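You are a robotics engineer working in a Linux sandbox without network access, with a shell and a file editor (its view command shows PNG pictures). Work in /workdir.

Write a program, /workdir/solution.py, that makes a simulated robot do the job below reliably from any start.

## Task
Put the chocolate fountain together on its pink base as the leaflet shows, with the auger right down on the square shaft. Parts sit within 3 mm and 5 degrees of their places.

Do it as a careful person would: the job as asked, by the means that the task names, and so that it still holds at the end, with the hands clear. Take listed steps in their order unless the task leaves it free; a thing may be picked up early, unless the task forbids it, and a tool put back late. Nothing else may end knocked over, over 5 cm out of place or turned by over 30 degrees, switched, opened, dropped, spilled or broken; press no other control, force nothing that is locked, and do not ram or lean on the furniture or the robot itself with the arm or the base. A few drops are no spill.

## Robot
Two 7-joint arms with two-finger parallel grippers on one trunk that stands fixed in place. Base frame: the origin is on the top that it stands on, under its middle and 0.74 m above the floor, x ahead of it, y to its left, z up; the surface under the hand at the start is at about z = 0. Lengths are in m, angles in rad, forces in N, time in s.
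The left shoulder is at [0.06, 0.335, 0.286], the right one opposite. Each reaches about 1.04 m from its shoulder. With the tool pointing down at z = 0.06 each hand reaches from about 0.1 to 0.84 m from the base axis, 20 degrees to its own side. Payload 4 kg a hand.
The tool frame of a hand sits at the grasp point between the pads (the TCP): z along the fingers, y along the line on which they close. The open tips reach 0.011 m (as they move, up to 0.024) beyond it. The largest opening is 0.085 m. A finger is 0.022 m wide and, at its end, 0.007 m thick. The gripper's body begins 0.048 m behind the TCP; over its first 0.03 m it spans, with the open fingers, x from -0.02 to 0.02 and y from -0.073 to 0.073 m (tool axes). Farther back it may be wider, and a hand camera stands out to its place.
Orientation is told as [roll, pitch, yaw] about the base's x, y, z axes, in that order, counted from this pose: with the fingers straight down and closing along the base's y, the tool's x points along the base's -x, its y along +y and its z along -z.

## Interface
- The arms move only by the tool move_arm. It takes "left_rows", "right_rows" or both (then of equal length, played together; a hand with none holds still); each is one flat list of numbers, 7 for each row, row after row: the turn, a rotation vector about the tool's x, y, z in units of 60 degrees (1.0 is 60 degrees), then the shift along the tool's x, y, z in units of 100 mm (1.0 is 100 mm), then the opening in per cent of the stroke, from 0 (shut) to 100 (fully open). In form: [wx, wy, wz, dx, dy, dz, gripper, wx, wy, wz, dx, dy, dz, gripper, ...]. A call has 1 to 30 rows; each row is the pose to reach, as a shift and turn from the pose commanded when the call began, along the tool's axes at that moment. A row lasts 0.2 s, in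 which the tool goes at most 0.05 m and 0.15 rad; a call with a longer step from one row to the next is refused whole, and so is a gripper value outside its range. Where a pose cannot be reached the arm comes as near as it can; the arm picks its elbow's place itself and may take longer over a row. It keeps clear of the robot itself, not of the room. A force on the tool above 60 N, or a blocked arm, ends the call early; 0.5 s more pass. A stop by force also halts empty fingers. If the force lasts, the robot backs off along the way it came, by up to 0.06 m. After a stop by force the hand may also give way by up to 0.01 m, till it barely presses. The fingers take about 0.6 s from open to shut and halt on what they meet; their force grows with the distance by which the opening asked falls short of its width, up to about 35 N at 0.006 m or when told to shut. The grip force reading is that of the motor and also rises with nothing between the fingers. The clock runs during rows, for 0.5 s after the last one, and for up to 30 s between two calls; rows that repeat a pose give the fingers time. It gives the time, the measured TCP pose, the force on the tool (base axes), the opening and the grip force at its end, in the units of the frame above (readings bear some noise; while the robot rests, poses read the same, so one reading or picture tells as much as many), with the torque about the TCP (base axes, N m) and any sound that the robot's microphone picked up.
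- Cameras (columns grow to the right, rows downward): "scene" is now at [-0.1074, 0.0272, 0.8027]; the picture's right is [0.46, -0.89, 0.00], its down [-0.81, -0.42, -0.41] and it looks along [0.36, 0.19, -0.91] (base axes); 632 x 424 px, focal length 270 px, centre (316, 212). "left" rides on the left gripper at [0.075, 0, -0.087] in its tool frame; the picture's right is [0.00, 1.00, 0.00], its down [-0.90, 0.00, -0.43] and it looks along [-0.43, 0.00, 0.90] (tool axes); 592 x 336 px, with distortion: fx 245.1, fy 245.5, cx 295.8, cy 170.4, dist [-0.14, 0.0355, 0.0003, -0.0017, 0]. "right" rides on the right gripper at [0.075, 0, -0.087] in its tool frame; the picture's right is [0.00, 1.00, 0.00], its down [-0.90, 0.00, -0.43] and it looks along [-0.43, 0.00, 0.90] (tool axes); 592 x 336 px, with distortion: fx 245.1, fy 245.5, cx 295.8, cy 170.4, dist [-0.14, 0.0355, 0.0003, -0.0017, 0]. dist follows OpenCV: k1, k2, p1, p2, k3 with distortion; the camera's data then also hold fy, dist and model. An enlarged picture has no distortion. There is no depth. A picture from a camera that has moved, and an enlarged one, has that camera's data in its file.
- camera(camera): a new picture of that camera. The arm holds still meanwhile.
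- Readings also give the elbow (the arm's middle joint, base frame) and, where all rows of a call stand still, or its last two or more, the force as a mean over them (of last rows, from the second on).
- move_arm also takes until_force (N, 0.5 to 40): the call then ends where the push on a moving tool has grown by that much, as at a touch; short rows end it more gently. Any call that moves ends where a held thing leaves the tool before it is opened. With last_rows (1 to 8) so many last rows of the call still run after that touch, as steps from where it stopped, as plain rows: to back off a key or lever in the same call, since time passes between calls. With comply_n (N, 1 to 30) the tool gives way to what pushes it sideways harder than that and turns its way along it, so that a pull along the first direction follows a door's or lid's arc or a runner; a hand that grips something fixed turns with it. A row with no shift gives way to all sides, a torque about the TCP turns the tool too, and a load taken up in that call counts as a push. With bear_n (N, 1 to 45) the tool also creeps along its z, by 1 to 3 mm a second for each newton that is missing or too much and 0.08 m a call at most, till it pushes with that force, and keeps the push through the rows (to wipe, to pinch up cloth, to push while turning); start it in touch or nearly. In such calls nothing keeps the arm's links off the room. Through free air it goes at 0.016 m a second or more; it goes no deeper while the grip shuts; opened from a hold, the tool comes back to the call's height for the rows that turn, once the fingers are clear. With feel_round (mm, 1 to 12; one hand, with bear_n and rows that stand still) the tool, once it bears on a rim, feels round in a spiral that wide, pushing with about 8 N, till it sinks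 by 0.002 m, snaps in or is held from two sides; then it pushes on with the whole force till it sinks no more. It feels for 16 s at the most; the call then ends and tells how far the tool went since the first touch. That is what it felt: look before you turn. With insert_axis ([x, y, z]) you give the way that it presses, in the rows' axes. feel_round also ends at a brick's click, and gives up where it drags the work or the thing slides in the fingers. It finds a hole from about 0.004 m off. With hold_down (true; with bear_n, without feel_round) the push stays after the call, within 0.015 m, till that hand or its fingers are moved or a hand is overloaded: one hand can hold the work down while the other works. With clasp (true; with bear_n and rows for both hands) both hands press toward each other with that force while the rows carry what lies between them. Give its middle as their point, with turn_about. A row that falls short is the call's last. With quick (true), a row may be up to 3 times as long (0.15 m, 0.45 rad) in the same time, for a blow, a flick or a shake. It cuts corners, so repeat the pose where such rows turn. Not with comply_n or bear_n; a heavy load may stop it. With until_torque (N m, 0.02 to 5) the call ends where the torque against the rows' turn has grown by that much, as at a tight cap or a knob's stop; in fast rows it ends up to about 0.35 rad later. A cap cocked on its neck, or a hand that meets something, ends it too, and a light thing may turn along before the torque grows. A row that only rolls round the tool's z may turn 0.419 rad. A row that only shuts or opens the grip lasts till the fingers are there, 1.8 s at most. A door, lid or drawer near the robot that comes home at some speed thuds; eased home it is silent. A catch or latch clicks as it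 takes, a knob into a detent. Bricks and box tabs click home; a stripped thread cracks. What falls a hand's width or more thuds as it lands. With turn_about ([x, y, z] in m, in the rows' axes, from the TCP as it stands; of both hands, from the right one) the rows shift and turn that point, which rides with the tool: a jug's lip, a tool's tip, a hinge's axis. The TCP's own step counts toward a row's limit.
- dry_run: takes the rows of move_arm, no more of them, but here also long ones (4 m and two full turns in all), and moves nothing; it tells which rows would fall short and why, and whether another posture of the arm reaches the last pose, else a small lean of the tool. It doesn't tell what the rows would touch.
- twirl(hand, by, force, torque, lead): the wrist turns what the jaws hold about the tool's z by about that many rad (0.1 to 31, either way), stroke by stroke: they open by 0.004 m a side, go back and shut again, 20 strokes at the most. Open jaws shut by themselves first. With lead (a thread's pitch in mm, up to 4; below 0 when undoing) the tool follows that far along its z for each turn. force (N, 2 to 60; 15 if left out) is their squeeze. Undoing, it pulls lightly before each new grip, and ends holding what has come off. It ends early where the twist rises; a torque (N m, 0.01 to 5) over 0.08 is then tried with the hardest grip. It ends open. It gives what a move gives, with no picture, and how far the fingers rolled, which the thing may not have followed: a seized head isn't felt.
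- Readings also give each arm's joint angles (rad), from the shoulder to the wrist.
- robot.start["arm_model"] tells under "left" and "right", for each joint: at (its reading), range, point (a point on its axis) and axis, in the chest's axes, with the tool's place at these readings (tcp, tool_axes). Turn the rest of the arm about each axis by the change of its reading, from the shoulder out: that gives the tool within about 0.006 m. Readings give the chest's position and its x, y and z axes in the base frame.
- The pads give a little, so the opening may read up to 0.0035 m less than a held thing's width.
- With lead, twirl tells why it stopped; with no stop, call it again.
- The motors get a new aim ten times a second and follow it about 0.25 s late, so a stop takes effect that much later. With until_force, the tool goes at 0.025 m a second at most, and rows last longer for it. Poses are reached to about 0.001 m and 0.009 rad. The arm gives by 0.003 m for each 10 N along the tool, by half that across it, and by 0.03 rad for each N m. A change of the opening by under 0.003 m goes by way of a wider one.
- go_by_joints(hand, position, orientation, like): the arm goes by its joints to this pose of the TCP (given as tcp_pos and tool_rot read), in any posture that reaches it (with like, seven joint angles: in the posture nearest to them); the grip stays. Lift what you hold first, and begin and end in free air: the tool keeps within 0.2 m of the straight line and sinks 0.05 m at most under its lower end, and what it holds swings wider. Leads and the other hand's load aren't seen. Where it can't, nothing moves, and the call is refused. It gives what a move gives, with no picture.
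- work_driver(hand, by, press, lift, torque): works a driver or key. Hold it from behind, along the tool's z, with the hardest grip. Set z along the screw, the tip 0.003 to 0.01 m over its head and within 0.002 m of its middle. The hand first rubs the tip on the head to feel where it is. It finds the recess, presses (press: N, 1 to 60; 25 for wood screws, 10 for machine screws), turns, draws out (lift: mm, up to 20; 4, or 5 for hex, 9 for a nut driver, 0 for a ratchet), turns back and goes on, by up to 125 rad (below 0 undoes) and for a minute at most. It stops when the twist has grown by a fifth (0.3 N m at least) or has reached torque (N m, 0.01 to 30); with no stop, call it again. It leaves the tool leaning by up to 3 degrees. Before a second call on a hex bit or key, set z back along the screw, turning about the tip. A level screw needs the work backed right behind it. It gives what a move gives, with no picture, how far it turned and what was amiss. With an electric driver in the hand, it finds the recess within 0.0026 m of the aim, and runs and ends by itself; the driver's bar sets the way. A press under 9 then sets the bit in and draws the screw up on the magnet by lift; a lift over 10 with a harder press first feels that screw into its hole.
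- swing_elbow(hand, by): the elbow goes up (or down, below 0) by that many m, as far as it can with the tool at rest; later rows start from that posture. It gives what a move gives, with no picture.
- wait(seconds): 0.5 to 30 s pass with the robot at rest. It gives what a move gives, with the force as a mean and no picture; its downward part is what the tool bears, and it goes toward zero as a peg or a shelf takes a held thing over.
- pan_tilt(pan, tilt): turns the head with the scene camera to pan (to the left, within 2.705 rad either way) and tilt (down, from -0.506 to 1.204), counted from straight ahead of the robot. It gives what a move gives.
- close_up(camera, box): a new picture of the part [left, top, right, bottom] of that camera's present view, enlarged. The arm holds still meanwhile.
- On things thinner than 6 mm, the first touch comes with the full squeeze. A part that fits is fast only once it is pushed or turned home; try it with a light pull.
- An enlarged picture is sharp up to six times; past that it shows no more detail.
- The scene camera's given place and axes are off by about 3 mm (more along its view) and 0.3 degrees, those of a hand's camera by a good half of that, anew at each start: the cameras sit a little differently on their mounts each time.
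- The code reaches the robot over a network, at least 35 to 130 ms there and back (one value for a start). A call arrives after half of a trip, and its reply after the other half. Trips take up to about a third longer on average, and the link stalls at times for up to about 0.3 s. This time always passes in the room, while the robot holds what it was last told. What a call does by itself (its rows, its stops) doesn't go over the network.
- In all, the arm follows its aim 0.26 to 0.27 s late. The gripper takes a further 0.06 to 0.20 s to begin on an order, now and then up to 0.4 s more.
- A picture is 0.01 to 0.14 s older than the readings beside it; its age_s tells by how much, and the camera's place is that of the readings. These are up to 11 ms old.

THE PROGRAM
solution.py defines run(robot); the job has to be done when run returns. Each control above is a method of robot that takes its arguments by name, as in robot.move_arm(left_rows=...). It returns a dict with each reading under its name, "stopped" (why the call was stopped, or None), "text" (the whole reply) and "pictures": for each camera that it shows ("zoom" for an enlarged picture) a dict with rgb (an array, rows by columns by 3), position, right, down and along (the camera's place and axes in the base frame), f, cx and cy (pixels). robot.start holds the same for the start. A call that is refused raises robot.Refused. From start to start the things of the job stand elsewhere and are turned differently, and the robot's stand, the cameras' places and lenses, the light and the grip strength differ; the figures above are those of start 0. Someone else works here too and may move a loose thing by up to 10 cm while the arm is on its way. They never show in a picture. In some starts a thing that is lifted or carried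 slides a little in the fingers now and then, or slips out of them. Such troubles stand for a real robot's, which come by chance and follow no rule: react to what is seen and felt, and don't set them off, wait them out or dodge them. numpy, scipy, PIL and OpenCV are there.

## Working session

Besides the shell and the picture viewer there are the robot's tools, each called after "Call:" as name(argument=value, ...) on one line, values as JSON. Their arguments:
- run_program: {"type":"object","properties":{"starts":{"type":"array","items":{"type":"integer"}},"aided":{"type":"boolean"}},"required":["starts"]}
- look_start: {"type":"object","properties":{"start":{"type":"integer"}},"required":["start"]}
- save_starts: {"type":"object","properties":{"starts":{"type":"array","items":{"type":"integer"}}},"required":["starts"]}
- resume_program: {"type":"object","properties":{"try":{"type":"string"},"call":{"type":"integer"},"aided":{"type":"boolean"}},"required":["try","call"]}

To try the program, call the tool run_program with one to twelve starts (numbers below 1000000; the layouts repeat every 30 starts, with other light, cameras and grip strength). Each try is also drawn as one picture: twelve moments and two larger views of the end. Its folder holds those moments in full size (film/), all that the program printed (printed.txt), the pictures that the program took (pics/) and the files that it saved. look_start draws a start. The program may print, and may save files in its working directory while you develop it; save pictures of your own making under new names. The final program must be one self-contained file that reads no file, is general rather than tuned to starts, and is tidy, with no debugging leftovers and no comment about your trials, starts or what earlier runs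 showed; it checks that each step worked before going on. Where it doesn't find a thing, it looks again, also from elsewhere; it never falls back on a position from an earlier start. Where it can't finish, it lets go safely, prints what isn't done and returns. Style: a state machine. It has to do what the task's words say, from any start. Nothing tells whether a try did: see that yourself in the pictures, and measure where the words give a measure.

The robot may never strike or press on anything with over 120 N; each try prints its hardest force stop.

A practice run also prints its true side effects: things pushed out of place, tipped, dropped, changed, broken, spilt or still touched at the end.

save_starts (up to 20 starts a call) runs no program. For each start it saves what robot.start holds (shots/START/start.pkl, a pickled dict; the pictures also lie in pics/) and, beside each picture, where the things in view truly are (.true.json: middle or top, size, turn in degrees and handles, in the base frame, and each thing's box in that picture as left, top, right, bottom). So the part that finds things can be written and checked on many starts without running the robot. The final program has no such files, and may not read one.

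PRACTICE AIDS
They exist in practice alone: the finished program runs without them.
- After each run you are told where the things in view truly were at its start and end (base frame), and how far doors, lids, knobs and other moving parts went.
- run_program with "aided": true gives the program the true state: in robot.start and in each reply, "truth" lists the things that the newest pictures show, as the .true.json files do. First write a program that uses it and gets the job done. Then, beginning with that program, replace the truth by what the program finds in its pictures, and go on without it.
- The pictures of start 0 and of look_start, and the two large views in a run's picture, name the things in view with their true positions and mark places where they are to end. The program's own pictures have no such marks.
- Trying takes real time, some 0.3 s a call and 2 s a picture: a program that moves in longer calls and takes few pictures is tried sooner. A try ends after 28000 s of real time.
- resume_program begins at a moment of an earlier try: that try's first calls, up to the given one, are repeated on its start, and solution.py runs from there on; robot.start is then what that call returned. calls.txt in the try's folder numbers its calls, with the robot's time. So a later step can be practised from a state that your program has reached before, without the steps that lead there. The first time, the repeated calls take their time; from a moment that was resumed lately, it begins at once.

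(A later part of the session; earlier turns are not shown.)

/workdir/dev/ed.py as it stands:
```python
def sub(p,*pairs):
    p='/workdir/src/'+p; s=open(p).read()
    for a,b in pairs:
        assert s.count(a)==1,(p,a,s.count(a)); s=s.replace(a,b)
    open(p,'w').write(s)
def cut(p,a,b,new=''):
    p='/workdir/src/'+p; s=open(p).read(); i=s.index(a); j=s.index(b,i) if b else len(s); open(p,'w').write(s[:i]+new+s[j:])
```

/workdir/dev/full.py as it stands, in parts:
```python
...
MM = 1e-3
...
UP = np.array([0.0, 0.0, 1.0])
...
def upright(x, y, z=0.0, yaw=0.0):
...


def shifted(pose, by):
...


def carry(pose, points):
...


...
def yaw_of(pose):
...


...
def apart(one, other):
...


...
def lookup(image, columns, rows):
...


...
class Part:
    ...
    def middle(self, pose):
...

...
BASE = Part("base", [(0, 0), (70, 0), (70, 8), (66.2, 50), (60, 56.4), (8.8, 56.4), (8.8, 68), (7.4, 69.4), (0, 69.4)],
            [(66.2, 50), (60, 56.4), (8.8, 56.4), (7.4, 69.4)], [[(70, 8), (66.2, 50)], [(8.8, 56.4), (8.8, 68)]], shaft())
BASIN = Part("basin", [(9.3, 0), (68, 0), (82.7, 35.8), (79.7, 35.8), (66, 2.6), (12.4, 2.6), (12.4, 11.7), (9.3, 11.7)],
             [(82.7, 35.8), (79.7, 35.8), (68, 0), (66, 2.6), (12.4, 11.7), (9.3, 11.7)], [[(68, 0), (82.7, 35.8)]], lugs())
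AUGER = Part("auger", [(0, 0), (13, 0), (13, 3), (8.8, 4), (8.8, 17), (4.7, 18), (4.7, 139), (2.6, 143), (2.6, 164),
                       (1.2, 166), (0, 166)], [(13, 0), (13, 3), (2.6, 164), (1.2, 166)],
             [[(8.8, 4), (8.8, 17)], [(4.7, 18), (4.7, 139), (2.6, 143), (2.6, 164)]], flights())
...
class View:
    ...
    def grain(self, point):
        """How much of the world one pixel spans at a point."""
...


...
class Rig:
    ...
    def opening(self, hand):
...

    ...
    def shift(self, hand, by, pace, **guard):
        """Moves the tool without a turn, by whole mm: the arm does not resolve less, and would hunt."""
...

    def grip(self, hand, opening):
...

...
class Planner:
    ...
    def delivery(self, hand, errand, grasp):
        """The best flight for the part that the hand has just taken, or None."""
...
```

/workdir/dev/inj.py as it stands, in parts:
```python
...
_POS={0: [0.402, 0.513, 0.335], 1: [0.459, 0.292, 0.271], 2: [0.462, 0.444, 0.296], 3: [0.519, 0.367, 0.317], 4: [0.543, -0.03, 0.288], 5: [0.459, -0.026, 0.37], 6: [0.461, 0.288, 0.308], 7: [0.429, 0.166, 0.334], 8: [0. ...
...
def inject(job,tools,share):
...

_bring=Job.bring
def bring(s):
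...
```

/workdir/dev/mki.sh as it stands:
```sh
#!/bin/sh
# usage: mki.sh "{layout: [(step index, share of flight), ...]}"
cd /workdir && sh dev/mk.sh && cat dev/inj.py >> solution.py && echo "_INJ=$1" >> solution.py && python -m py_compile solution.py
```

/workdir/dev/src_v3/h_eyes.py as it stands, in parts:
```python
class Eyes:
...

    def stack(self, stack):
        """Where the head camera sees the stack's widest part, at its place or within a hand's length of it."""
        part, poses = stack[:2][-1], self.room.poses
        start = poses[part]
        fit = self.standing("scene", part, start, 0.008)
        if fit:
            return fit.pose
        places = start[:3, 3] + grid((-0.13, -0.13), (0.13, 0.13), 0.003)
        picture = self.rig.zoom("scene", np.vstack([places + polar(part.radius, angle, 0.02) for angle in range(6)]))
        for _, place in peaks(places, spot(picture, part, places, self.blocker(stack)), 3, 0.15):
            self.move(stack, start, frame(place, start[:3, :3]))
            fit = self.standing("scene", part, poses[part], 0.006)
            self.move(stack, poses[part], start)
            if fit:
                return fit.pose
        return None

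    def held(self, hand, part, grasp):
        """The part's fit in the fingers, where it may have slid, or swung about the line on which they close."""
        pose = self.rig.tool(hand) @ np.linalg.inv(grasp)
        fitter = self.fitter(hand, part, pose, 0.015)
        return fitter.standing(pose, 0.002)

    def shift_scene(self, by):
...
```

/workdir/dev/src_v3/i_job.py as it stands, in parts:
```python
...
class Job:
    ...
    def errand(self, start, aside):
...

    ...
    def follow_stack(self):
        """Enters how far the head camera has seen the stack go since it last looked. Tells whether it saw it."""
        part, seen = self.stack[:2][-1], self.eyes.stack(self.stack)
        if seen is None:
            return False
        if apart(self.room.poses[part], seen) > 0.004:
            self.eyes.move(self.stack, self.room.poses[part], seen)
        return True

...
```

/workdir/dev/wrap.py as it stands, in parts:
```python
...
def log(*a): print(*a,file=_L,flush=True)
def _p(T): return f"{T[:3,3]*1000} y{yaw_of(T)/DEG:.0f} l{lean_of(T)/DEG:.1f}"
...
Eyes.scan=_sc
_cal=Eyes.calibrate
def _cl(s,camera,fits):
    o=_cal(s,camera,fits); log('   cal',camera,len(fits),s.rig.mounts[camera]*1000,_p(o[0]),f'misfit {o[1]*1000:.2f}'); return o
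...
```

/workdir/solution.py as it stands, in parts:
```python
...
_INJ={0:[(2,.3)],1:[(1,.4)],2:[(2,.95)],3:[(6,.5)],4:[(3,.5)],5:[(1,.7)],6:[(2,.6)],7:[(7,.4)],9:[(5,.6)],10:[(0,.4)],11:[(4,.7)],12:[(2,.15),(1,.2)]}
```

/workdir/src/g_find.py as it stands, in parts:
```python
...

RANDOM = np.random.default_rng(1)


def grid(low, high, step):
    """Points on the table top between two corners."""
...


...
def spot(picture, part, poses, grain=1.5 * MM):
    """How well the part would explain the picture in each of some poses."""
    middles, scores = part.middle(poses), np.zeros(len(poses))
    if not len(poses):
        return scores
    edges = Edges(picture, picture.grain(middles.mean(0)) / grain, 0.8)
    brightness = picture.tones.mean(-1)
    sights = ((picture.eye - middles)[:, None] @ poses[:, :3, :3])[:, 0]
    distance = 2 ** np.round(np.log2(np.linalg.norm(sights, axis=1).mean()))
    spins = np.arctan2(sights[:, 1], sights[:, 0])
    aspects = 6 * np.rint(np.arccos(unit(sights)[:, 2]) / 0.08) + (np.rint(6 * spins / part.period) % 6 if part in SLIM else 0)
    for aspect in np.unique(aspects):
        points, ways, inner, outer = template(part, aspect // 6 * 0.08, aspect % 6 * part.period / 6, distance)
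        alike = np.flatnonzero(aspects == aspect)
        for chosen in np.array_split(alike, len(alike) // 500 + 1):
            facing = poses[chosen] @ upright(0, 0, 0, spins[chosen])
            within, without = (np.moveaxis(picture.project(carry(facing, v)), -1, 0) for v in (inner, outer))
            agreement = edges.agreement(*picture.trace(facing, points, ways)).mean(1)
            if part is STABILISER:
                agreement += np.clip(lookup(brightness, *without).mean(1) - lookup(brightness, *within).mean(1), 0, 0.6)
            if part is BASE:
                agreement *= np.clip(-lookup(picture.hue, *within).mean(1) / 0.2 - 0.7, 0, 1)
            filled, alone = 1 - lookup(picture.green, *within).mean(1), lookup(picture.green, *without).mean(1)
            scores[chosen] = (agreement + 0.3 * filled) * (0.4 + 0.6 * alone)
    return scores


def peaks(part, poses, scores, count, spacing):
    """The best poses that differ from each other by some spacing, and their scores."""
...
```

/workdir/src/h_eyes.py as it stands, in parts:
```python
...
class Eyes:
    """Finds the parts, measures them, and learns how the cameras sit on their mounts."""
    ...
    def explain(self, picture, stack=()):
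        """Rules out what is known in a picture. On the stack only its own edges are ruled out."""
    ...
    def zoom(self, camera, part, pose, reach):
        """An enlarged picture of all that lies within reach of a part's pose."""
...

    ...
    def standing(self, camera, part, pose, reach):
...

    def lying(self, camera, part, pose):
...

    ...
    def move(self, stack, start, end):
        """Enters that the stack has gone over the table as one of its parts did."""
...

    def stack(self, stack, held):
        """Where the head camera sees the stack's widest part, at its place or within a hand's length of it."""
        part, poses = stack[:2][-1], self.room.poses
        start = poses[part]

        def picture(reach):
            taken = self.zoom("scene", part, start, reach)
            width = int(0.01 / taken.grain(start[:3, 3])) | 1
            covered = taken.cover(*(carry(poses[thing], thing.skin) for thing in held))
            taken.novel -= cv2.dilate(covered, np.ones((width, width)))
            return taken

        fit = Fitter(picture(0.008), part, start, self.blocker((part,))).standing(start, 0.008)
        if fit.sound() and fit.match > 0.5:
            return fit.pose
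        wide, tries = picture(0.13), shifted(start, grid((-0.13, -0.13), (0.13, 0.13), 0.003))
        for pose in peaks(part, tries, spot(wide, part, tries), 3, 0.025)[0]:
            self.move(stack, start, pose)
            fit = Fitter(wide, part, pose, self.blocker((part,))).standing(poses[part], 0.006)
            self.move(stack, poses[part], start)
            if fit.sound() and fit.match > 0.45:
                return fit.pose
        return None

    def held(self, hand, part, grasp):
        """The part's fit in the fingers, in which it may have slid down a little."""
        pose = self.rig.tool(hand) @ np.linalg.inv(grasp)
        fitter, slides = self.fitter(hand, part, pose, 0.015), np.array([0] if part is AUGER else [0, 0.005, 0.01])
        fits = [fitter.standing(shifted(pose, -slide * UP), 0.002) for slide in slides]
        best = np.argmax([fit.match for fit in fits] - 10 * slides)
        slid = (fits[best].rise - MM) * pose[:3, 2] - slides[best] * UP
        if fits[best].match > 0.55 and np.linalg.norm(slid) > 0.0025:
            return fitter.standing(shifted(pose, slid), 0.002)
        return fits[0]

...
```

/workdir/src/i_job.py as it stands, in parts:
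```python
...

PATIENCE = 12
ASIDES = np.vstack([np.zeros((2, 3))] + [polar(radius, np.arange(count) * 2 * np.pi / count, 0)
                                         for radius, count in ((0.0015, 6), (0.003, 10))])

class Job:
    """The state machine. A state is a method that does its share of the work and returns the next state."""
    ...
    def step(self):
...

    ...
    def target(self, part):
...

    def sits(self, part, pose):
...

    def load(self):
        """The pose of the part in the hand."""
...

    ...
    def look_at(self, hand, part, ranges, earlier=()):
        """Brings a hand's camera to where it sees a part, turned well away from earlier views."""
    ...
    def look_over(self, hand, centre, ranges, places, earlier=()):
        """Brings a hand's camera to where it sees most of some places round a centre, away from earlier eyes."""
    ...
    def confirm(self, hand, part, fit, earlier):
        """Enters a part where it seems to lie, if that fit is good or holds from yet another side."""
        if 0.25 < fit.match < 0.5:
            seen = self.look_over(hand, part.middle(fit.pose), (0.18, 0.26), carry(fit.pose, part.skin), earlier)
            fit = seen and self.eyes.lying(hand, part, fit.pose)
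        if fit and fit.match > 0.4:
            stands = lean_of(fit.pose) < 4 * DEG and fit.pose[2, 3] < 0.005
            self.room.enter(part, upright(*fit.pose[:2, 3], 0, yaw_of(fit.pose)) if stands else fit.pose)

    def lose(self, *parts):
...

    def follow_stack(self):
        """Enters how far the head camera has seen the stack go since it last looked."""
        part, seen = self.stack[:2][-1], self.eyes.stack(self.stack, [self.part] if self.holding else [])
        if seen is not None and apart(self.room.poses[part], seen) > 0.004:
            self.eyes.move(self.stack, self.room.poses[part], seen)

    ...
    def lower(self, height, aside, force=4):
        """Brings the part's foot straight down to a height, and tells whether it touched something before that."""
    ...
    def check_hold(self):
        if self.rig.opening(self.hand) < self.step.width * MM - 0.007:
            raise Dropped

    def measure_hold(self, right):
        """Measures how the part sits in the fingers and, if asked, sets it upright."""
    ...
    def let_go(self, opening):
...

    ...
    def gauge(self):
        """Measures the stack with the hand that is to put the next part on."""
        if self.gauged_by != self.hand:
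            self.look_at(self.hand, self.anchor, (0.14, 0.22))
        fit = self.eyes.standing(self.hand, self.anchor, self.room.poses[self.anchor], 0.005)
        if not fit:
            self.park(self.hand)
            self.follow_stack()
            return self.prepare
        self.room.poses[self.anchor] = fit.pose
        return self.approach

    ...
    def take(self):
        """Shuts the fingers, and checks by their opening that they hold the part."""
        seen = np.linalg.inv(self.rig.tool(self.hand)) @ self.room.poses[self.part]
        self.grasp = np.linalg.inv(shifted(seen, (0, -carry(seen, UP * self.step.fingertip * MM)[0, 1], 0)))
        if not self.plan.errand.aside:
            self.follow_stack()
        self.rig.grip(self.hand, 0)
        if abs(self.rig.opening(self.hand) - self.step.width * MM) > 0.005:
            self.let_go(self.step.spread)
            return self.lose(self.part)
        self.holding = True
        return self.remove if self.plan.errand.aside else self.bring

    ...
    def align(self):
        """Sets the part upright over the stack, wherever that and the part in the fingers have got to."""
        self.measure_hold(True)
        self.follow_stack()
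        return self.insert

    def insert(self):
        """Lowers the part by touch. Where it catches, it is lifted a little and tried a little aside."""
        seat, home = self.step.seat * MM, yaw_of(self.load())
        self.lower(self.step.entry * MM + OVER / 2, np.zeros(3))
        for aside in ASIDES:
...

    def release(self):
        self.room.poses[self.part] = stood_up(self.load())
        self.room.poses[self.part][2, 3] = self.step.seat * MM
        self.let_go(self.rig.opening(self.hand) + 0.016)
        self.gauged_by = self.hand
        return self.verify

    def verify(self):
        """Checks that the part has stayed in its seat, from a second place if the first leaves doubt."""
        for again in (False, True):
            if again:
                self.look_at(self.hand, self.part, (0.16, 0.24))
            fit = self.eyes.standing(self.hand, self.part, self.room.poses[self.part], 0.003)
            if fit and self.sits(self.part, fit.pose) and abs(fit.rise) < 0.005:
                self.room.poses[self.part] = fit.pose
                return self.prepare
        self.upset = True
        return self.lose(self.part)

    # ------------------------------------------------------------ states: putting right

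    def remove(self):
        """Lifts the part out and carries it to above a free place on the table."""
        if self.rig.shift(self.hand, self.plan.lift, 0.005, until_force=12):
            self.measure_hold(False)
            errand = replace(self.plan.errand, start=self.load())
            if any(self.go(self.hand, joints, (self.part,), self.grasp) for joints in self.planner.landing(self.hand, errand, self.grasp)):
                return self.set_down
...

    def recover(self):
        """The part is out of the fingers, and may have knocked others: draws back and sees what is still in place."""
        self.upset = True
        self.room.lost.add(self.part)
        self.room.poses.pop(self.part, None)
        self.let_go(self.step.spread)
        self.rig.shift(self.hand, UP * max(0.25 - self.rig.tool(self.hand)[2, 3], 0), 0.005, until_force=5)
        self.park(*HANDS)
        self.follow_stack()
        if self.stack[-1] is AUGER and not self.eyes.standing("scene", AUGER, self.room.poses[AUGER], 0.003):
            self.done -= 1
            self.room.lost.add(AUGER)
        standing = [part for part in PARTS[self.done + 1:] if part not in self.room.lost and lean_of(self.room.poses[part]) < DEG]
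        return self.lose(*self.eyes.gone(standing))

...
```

```bash
cd /workdir/dev; python - <<'E'
from ed import sub,cut
cut('h_eyes.py','    def stack(self','    def held(','''    def stack(self, stack):
        """Where the head camera sees the stack's widest part, at its place or within a hand's length of it."""
        part, poses = stack[:2][-1], self.room.poses
        start = poses[part]
        fit = self.standing("scene", part, start, 0.008)
        if fit and fit.match > 0.5:
            return fit.pose
        tries = shifted(start, grid((-0.13, -0.13), (0.13, 0.13), 0.003))
        for pose, score in zip(*peaks(part, tries, spot(self.zoom("scene", part, start, 0.13), part, tries), 3, 0.025)):
            self.move(stack, start, pose)
            fit = score > 0.3 and self.standing("scene", part, poses[part], 0.006)
            self.move(stack, poses[part], start)
            if fit and fit.match > 0.5 and fit.cover > 0.45:
                return fit.pose
        return None

    def stray_pink(self):
        """The area round the base's place that has its colour, and that nothing known accounts for."""
        pose = self.room.poses[BASE]
        picture = self.explain(self.zoom("scene", BASE, pose, 0.13))
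        return (picture.novel * (picture.hue < PINK)).sum() * picture.grain(pose[:3, 3]) ** 2

''')
sub('g_find.py',("RANDOM = np.random.default_rng(1)\n","RANDOM = np.random.default_rng(1)\nPINK = -0.34\n"),
("np.clip(-lookup(picture.hue, *within).mean(1) / 0.2 - 0.7, 0, 1)","np.clip(1 + 5 * (PINK - lookup(picture.hue, *within).mean(1)), 0, 1)"))
sub('i_job.py',("self.eyes.stack(self.stack, [self.part] if self.holding else [])","self.eyes.stack(self.stack)"),
('''        self.measure_hold(True)
        self.follow_stack()
        return self.insert
''','''        self.measure_hold(True)
        if self.part is not BASIN:
            self.follow_stack()
        elif self.eyes.stray_pink() > 0.025 ** 2:
            self.plan.lift = 0.06 * UP
            return self.remove
        return self.insert
'''))
s=open('wrap.py').read()
s=s.replace("_cal=Eyes.calibrate\n","""_sp=Eyes.stray_pink
def _spk(s):
    o=_sp(s); log(f'   stray pink {o*1e4:.2f} cm2'); return o
Eyes.stray_pink=_spk
_cal=Eyes.calibrate
""")
open('wrap.py','w').write(s)
E
cd ..; for s in 0 1 2 3 4 6 9 10 11 12; do echo == $s; grep -E "INJECT|REAL|rummage|lying|ASIDE|GIVEUP|REFUSED|scan .*left: \['|NONE.*(tier|crown|tower|auger|stabiliser) m0.[3-9]" runs/027_start$s/log.txt | awk '/INJECT|REAL|ASIDE|rummage/{p=1} p' | cut -c1-170; done
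```

```text
== 0
   INJECT tower 11 37 [298.47 246.24 154.95] y-13 l0.1
   scan scene left: ['tower'] ['tower 0.58 [415.59 283.91  24.26]']
   [40, 41] rummage tower lead 0.58 [415.59 283.91  24.26] m0.56 c1.00 mid [415.14 283.95  28.25] l91 T[415, 285, 26] z-9 y-71 l90
   plan tower ASIDE at79 slack24 left cost 0.62 tilt 80
   [42] lying left tower m0.54 c1.00 r0.21 dz0.0 [342.17 257.88  26.2 ] y28 l90.3 T[415, 285, 26] z-9 y-71 l90
   [43] lying left tower m0.58 c1.00 r0.32 dz0.0 [341.89 258.    25.94] y28 l90.5 T[415, 285, 26] z-9 y-71 l90
== 1
   INJECT auger 15 38 [341.6  408.51 100.  ] y-155 l0.0
   scan scene left: ['auger'] ['auger 0.37 [   9.67 -340.05   83.  ]', 'auger 0.67 [345.93 412.24  83.  ]']
   [52, 53, 54] rummage auger lead 0.67 [345.93 412.24  83.  ] m0.55 c1.00 mid [341.94 409.82  81.42] l0 T[342, 410, 83] z0 y-118 l0
   #184 !! REAL DROP tower bring [372.48 428.07  35.28] y-2 l0.4
   scan scene left: ['auger', 'tower'] ['auger 0.38 [   9.45 -339.02   83.  ]', 'tower 0.37 [  18.76 -312.59   77.5 ]', 'tower 0.36 [ 23.81 312.45  77.5 ]', 'auger 0.44 [
   [95, 96, 97] rummage tower lead 0.73 [409.79 512.58  77.5 ] m0.57 c1.00 mid [404.36 506.96  77.8 ] l0 T[404, 508, 78] z0 y1 l0
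   [98, 99, 100] rummage auger lead 0.45 [303.62 122.1   78.2 ] m0.37 c0.98 mid [304.2  121.18 148.32] l0 T[303, 123, 152] z69 y-170 l0
   [101, 102, 103] rummage auger lead 0.45 [303.62 122.1   78.2 ] m0.37 c0.99 mid [304.27 121.2  152.02] l0 T[303, 123, 152] z69 y-170 l0
   [104, 105, 106] rummage auger lead 0.45 [303.62 122.1   78.2 ] m0.37 c0.98 mid [304.19 121.18 148.88] l0 T[303, 123, 152] z69 y-170 l0
   [107] lying left auger m0.52 c1.00 r0.58 dz0.0 [305.   121.92  68.89] y115 l1.1 T[303, 123, 152] z69 y-170 l0
== 2
   INJECT tower 35 37 [251.8  276.78 249.4 ] y-113 l0.0
   scan scene left: ['tower'] ['tower 0.34 [  63.97 -287.88   77.5 ]', 'tower 0.65 [311.38 113.4   24.26]']
   [65, 66, 67] rummage tower lead 0.65 [311.38 113.4   24.26] m0.53 c1.00 mid [310.43 112.31  25.07] l92 T[311, 112, 26] z-4 y-126 l90
   plan tower ASIDE at79 slack24 right cost 1.72 tilt 67
   [68] lying right tower m0.60 c1.00 r0.20 dz0.0 [373.05  66.94  27.84] y133 l91.6 T[311, 112, 26] z-4 y-126 l90
   [69] lying right tower m0.61 c1.00 r0.28 dz0.0 [372.85  67.79  28.4 ] y133 l91.7 T[311, 112, 26] z-4 y-126 l90
== 3
   INJECT crown 27 55 [376.66 221.35  35.  ] y-65 l0.0
== 4
   INJECT large tier 18 36 [ 255.13 -135.24  249.4 ] y97 l0.5
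== 6
   INJECT tower 32 54 [441.02 239.75  70.59] y-141 l0.1
   scan scene left: ['tower'] ['tower 0.36 [  64.98 -289.93   77.5 ]', 'tower 0.42 [310.31 259.9   24.26]']
   [80, 81, 82] rummage tower lead 0.45 [277.29 145.33  78.19] m0.20 c0.79 mid [320.05 226.66 108.86] l137 T[309, 259, 26] z-8 y82 l90
   [83, 84, 85] rummage tower lead 0.45 [277.29 145.33  78.19] m0.19 c0.82 mid [320.32 227.87 107.37] l50 T[309, 259, 26] z-8 y82 l90
   [86, 87, 88] rummage tower lead 0.45 [277.29 145.33  78.19] m0.19 c0.81 mid [320.47 228.21 106.4 ] l51 T[309, 259, 26] z-8 y82 l90
   [89, 90] rummage tower lead 0.42 [310.31 259.9   24.26] m0.56 c1.00 mid [310.33 260.6   29.82] l95 T[309, 259, 26] z-8 y82 l90
   plan tower ASIDE at142 slack24 right cost 2.26 tilt 87
   [91] lying right tower m0.69 c0.72 r0.00 dz0.0 [386.4  250.42  35.03] y92 l94.2 T[309, 259, 26] z-8 y82 l90
   [92] lying right tower m0.67 c0.70 r0.00 dz0.0 [385.86 249.95  33.36] y92 l93.5 T[309, 259, 26] z-8 y82 l90
   plan tower ASIDE at142 slack24 right cost 2.70 tilt 84
   [93] lying right tower m0.67 c0.72 r0.00 dz0.0 [386.24 250.47  34.26] y92 l94.0 T[309, 259, 26] z-8 y82 l90
   [94] lying right tower m0.68 c0.70 r0.00 dz0.0 [386.21 250.37  33.29] y92 l93.5 T[309, 259, 26] z-8 y82 l90
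   plan tower ASIDE at142 slack24 right cost 3.21 tilt 87
   [95] lying right tower m0.66 c0.72 r0.00 dz0.0 [386.62 250.38  34.68] y92 l93.9 T[309, 259, 26] z-8 y82 l90
   [96] lying right tower m0.70 c0.70 r0.00 dz0.0 [386.22 250.11  33.17] y92 l93.3 T[309, 259, 26] z-8 y82 l90
   plan tower ASIDE at142 slack24 right cost 2.55 tilt 82
   [97] lying right tower m0.67 c0.73 r0.00 dz0.0 [386.16 250.78  34.18] y93 l94.2 T[309, 259, 26] z-8 y82 l90
   [98] lying right tower m0.70 c0.71 r0.00 dz0.0 [386.07 250.41  33.36] y92 l93.8 T[309, 259, 26] z-8 y82 l90
== 9
   #537 !! REAL DROP tower bring [226.98 283.99  34.32] y143 l0.4
   INJECT small tier 29 49 [ 345.46 -195.55  134.07] y-38 l0.1
   #699 !! REAL DROP small tier bring [ 343.09 -221.96   84.54] y-155 l0.2
   #754 !! REAL DROP crown bring [356.27 188.05  59.65] y119 l0.1
== 10
   INJECT basin 11 29 [238.53  80.11  98.  ] y179 l0.0
== 11
   INJECT middle tier 31 45 [419.44  88.19 232.71] y-50 l0.2
== 12
   INJECT tower 5 36 [399.41 231.9   35.  ] y126 l0.1
   scan scene left: ['tower'] ['tower 0.76 [421.01 376.47  24.26]']
   [42, 43, 44] rummage tower lead 0.76 [421.01 376.47  24.26] m0.48 c1.00 mid [419.37 374.63  25.77] l90 T[420, 375, 26] z-8 y-8 l90
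   [45, 46, 47] rummage tower lead 0.45 [ 242.38 -105.83   78.2 ] m0.27 c0.56 mid [300.66 -89.55 199.15] l173 T[420, 375, 26] z-8 y-8 l90
   [48, 49, 50] rummage tower lead 0.45 [ 242.38 -105.83   78.2 ] m0.23 c0.61 mid [297.28 -93.04 170.18] l176 T[420, 375, 26] z-8 y-8 l90
   [51, 52, 53] rummage tower lead 0.45 [ 242.38 -105.83   78.2 ] m0.22 c0.60 mid [296.95 -93.56 171.52] l176 T[420, 375, 26] z-8 y-8 l90
   [54] lying right tower NONE m0.02 c1.00 r0.00 dz0.0 [309.15 -92.79 276.5 ] y-75 l173.4 T[420, 375, 26] z-8 y-8 l90
   scan right left: ['tower'] []
   scan right left: ['tower'] []
   scan left left: ['tower'] []
   scan right left: ['tower'] []
   scan left left: ['tower'] []
   scan right left: ['tower'] []
   scan right left: ['tower'] []
   scan right left: ['tower'] ['tower 0.44 [52.62 -1.41 77.5 ]']
   [59, 60, 61] rummage tower lead 0.44 [52.62 -1.41 77.5 ] m0.14 c0.86 mid [47.52 -1.61 72.67] l177 T[420, 375, 26] z-8 y-8 l90
   [62, 63, 64] rummage tower lead 0.44 [52.62 -1.41 77.5 ] m0.13 c0.82 mid [47.5  -1.53 72.92] l177 T[420, 375, 26] z-8 y-8 l90
   [65, 66, 67] rummage tower lead 0.44 [52.62 -1.41 77.5 ] m0.15 c0.73 mid [ 38.85 -22.19  62.58] l152 T[420, 375, 26] z-8 y-8 l90
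   scan left left: ['tower'] []
   scan right left: ['tower'] []
   scan right left: ['tower'] []
   scan left left: ['tower'] ['tower 0.39 [212.11 331.7   77.5 ]']
   scan right left: ['tower'] []
   scan right left: ['tower'] []
   scan scene left: ['tower'] ['tower 0.76 [421.02 376.45  24.26]']
   [75, 76, 77] rummage tower lead 0.76 [421.02 376.45  24.26] m0.50 c1.00 mid [419.47 374.83  25.62] l91 T[420, 375, 26] z-8 y-8 l90
   plan tower ASIDE at42 slack24 left cost 1.68 tilt 75
   [78] lying left tower m0.58 c1.00 r0.17 dz0.0 [408.54 297.6   25.43] y-94 l90.5 T[420, 375, 26] z-8 y-8 l90
   [79] lying left tower m0.48 c0.88 r0.14 dz0.0 [407.93 297.76  25.63] y-94 l90.6 T[420, 375, 26] z-8 y-8 l90
```

```bash
cd /workdir; awk '/\[89, 90\]/{p=1} p' runs/027_start6/log.txt | head -48 | cut -c1-200; python - <<'E'
import glob,re
for f in sorted(glob.glob('/workdir/runs/027_*/log.txt')):
    L=open(f).read().split('\n'); st=[(i,l) for i,l in enumerate(L) if l.startswith('#')]
    out=[]
    for (i,a),(j,b) in zip(st,st[1:]):
        if ' insert ' in a:
            n=sum('TOUCH' in l for l in L[i:j]); out.append(f"{a.split()[4][:3]}{n}{'' if ' release ' in b else '!'}")
    print(f.split('/')[3],' '.join(out))
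E
```

```text
   [89, 90] rummage tower lead 0.42 [310.31 259.9   24.26] m0.56 c1.00 mid [310.33 260.6   29.82] l95 T[309, 259, 26] z-8 y82 l90
#455 t894 cpu298 prepare tower left
   plan tower ASIDE at142 slack24 right cost 2.26 tilt 87
#456 t894 cpu323 approach tower right
   [91] lying right tower m0.69 c0.72 r0.00 dz0.0 [386.4  250.42  35.03] y92 l94.2 T[309, 259, 26] z-8 y82 l90
   [92] lying right tower m0.67 c0.70 r0.00 dz0.0 [385.86 249.95  33.36] y92 l93.5 T[309, 259, 26] z-8 y82 l90
   #467 move_arm right t952 F[-0.9  0.3  0.2] M[-0.07 -0.02 -0.06] o60.2 [385.1  253.16  47.5 ] y93 l93.6 ["stopped in row 6 (right hand): TOUCH"]
#468 t953 cpu324 prepare tower right
   plan tower ASIDE at142 slack24 right cost 2.70 tilt 84
#469 t953 cpu352 approach tower right
   [93] lying right tower m0.67 c0.72 r0.00 dz0.0 [386.24 250.47  34.26] y92 l94.0 T[309, 259, 26] z-8 y82 l90
   [94] lying right tower m0.68 c0.70 r0.00 dz0.0 [386.21 250.37  33.29] y92 l93.5 T[309, 259, 26] z-8 y82 l90
   #477 move_arm right t993 F[ 1.1 -0.3 -0.4] M[0.   0.01 0.  ] o60.2 [385.33 254.25  48.59] y93 l94.0 ["stopped in row 6 (right hand): TOUCH"]
#478 t994 cpu353 prepare tower right
   plan tower ASIDE at142 slack24 right cost 3.21 tilt 87
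#479 t994 cpu379 approach tower right
   [95] lying right tower m0.66 c0.72 r0.00 dz0.0 [386.62 250.38  34.68] y92 l93.9 T[309, 259, 26] z-8 y82 l90
   [96] lying right tower m0.70 c0.70 r0.00 dz0.0 [386.22 250.11  33.17] y92 l93.3 T[309, 259, 26] z-8 y82 l90
   #487 move_arm right t1033 F[-0.4  0.9 -0.3] M[-0.02 -0.01 -0.04] o60.2 [385.03 253.69  47.76] y93 l93.6 ["stopped in row 7 (right hand): TOUCH"]
#488 t1034 cpu379 prepare tower right
   plan tower ASIDE at142 slack24 right cost 2.55 tilt 82
#489 t1034 cpu406 approach tower right
   [97] lying right tower m0.67 c0.73 r0.00 dz0.0 [386.16 250.78  34.18] y93 l94.2 T[309, 259, 26] z-8 y82 l90
   [98] lying right tower m0.70 c0.71 r0.00 dz0.0 [386.07 250.41  33.36] y92 l93.8 T[309, 259, 26] z-8 y82 l90
   #497 move_arm right t1073 F[-0.6  0.8 -1. ] M[ 0.   -0.04  0.  ] o60.2 [385.83 250.27  34.87] y93 l93.8 ["stopped in row 7 (right hand): TOUCH"]
#497 t1073 cpu406 take tower right
   #498 move_arm right t1075 F[-0.9 -0.6 -0.3] M[-0.04 -0.01  0.02] o36.0 [387.1  251.11  33.48] y92 l93.8 
#498 t1075 cpu406 remove tower right
   [99] held right tower SLIDESEARCH m0.49 c0.68 r0.00 dz1.0 [385.6  251.84 135.17] y93 l93.9 T[308, 260, 125] z91 y81 l90
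   nominal [410.73 399.38  50.06] y10 l0.2 mid [410.52 399.31 127.56] T[409, 404, 129] z49 y-61 l4 o36.0
#503 t1094 cpu413 set_down tower right
   [100] held right tower SLIDESEARCH m0.54 c0.68 r0.00 dz1.6 [411.2  397.57  51.09] y10 l0.2 T[409, 404, 129] z49 y-61 l4
   #505 move_arm right t1098 F[-0.4  0.5 -2.1] M[-0.07  0.    0.02] o36.0 [411.88 398.69  14.99] y10 l0.2 
   #506 move_arm right t1102 F[-0.8 -0.2 -0.1] M[-0.09 -0.03 -0.03] o36.0 [411.   398.29   1.39] y10 l0.2 ["stopped in row 15 (right hand): TOUCH"]
   #507 move_arm right t1103 F[-0.4  0.4  0.6] M[0.   0.01 0.01] o60.4 [411.07 398.29   1.39] y10 l0.2 
   #508 move_arm right t1105 F[-0.4  0.   0.4] M[ 0.01 -0.01  0.04] o60.4 [427.14 309.8   12.69] y10 l0.2 
   [101] standing right tower m0.53 c0.74 r0.00 dz0.8 [408.5  408.45   0.84] y0 l0.0 T[407, 411, 78] z0 y-61 l0
#509 t1105 cpu416 prepare tower right
   plan tower  at131 slack30 left cost 2.34 tilt 0
#510 t1105 cpu420 gauge tower left
   [102] standing left basin m0.81 c0.67 r0.54 dz0.8 [277.55 145.18  56.45] y-20 l0.0 T[277, 144, 74] z56 y70 l0
#517 t1129 cpu423 approach tower left
   [103] standing left tower m0.62 c1.00 r0.37 dz-1.9 [408.3  412.77   0.8 ] y18 l0.0 T[407, 411, 78] z0 y-61 l0
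   [104] standing left tower m0.66 c1.00 r0.30 dz-1.0 [408.23 412.69   0.77] y24 l0.0 T[407, 411, 78] z0 y-61 l0
#524 t1152 cpu427 take tower left
   [105] standing scene basin m0.78 c0.88 r0.55 dz0.3 [277.62 145.4   56.45] y-19 l0.0 T[277, 144, 74] z56 y70 l0
   #526 move_arm left t1155 F[-0.5 -0.3  0.2] M[-0.02 -0.01  0.  ] o35.6 [407.85 413.21   0.97] y24 l0.1 
#526 t1155 cpu429 bring tower left
027_start0 bas1 aug2 tow1 lar1 mid1 sma1 cro1 sta1
027_start1 bas1 aug2 tow1 lar1 mid1 sma1 cro1 sta1
027_start10 bas1 aug1 tow1 lar1 mid1 sma1 cro1 sta1
027_start11 bas1 aug2 tow1 lar1 mid1 sma1 cro1 sta1
027_start12 bas1 aug2 tow1 lar1 mid1 sma1 cro1 sta1
027_start2 bas18! bas1 aug2 tow1 lar1 mid1 sma1 cro1 sta1
027_start3 bas1 aug4 tow1 lar1 mid2 sma1 cro1 sta1
027_start4 bas1 aug2 tow1 lar1 mid1 sma1 cro1 sta1
027_start5 bas18! bas18! bas18! bas18! bas18! bas18!
027_start6 bas18! bas18! bas18! bas1 aug2 tow1 lar1 mid1 sma1 cro1 sta1
027_start7 bas18! bas18! bas18! bas18! bas18! bas18!
027_start9 bas18! bas18! bas18! bas18! bas1 aug2 tow1 lar1 mid1 sma1 cro1 sta1
```

```bash
cd /workdir/dev; python - <<'E'
from ed import sub,cut
cut('i_job.py','        if 0.25 < fit.match < 0.5:','            stands =','''        if 0.25 < fit.match < 0.47 and self.look_over(hand, part.middle(fit.pose), (0.2, 0.3), carry(fit.pose, part.skin), earlier):
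            fit = self.eyes.lying(hand, part, fit.pose)
        if fit and fit.match > 0.38:
''')
sub('i_job.py',("self.step.width * MM - 0.007:","self.step.width * MM - GIVE:"),
("self.step.width * MM) > 0.005:","self.step.width * MM) > GIVE:"),
("PATIENCE = 12\n","PATIENCE = 12\nGIVE = 0.0045\n"))
cut('i_job.py','    def release(self','    # ------------------------------------------------------------ states: putting right','''    def release(self):
        self.let_go(self.rig.opening(self.hand) + 0.016)
        return self.verify

    def verify(self):
        """Checks that the part is in its seat, from a second place if the first leaves doubt."""
        self.room.poses[self.part] = self.target(self.part) @ upright(0, 0, 0, yaw_of(self.load()))
        self.gauged_by = self.hand
        for again in (False, True):
            if again:
                self.look_at(self.hand, self.part, (0.16, 0.24))
            fit = self.eyes.standing(self.hand, self.part, self.room.poses[self.part], 0.003)
            if fit and self.sits(self.part, fit.pose) and abs(fit.rise) < 0.005:
                self.room.poses[self.part] = fit.pose
                return self.prepare
        return self.review

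''')
cut('i_job.py','    def recover(self','        self.rig.shift(self.hand, UP * max(0.25','''    def recover(self):
        """The part is out of the fingers. If it was on its way down, it may have dropped into its seat."""
        threaded = apart(self.load(), self.target(self.part)) < 0.005 and not self.plan.errand.aside
        self.let_go(self.step.spread)
        return self.verify if threaded and self.part is not AUGER else self.review

    def review(self):
        """The part has fallen, and may have knocked others: draws back and sees what is still in place."""
        self.upset = True
        self.room.lost.add(self.part)
        self.room.poses.pop(self.part, None)
''')
sub('i_job.py',('''        if not fit:
            self.upset = True
            return self.lose(self.part)
        self.room.poses[self.part] = fit.pose
        return self.prepare
''','''        if not fit:
            return self.review
        self.room.poses[self.part] = fit.pose
        return self.prepare
'''))
s=open('inj.py').read()
s=s[:s.index("_bring=Job.bring")]+'''def _todo(s):
    st=min(_POS,key=lambda k:np.linalg.norm(np.subtract(_POS[k],s.rig.robot.start['left_tcp_pos'])))
    return _S.setdefault('todo',list(_INJ.get(st,())))
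_bring=Job.bring
def bring(s):
    todo=_todo(s)
    if not todo or todo[0][0]!=s.done or todo[0][1]>1: return _bring(s)
    _,share=todo.pop(0); _S['inj']=_S.get('inj',0)+1
    F=s.planner.delivery(s.hand,s.plan.errand,s.grasp); inject(s,F@s.grasp,share); raise Dropped
Job.bring=bring
_insert=Job.insert
def insert(s):
    todo=_todo(s)
    if todo and todo[0][0]==s.done and todo[0][1]>1:
        _,share=todo.pop(0); _S['inj']=_S.get('inj',0)+1
        top=s.load()[2,3]; s.lower(top+(share-1)*(s.step.seat*MM-top),np.zeros(3))
        s.rig.grip(s.hand,s.rig.opening(s.hand)+.012); s.rig.grip(s.hand,0); log('   INJECT in insert',s.part.name,_p(s.load()),s.rig.opening(s.hand))
    return _insert(s)
Job.insert=insert
'''
open('inj.py','w').write(s)
E
cd ..; sh dev/mki.sh "{5:[(1,.7),(3,1.5),(6,1.05)],7:[(2,1.05),(4,1.3),(7,.4)],8:[(1,1.1),(5,1.4),(7,1.05)],13:[(0,1.05),(1,.5),(3,1.02)],14:[(1,.85),(4,1.02)],15:[(2,.85),(5,1.02)],16:[(1,.3),(6,.85)],17:[(2,.5),(3,.85)],18:[(1,.6),(7,.85)],19:[(2,1.5),(4,.85),(5,.8)],6:[(0,.8),(2,.75),(6,.7)],9:[(1,.95),(7,.7)]}"
```

```text
1978 dev/full.py
```

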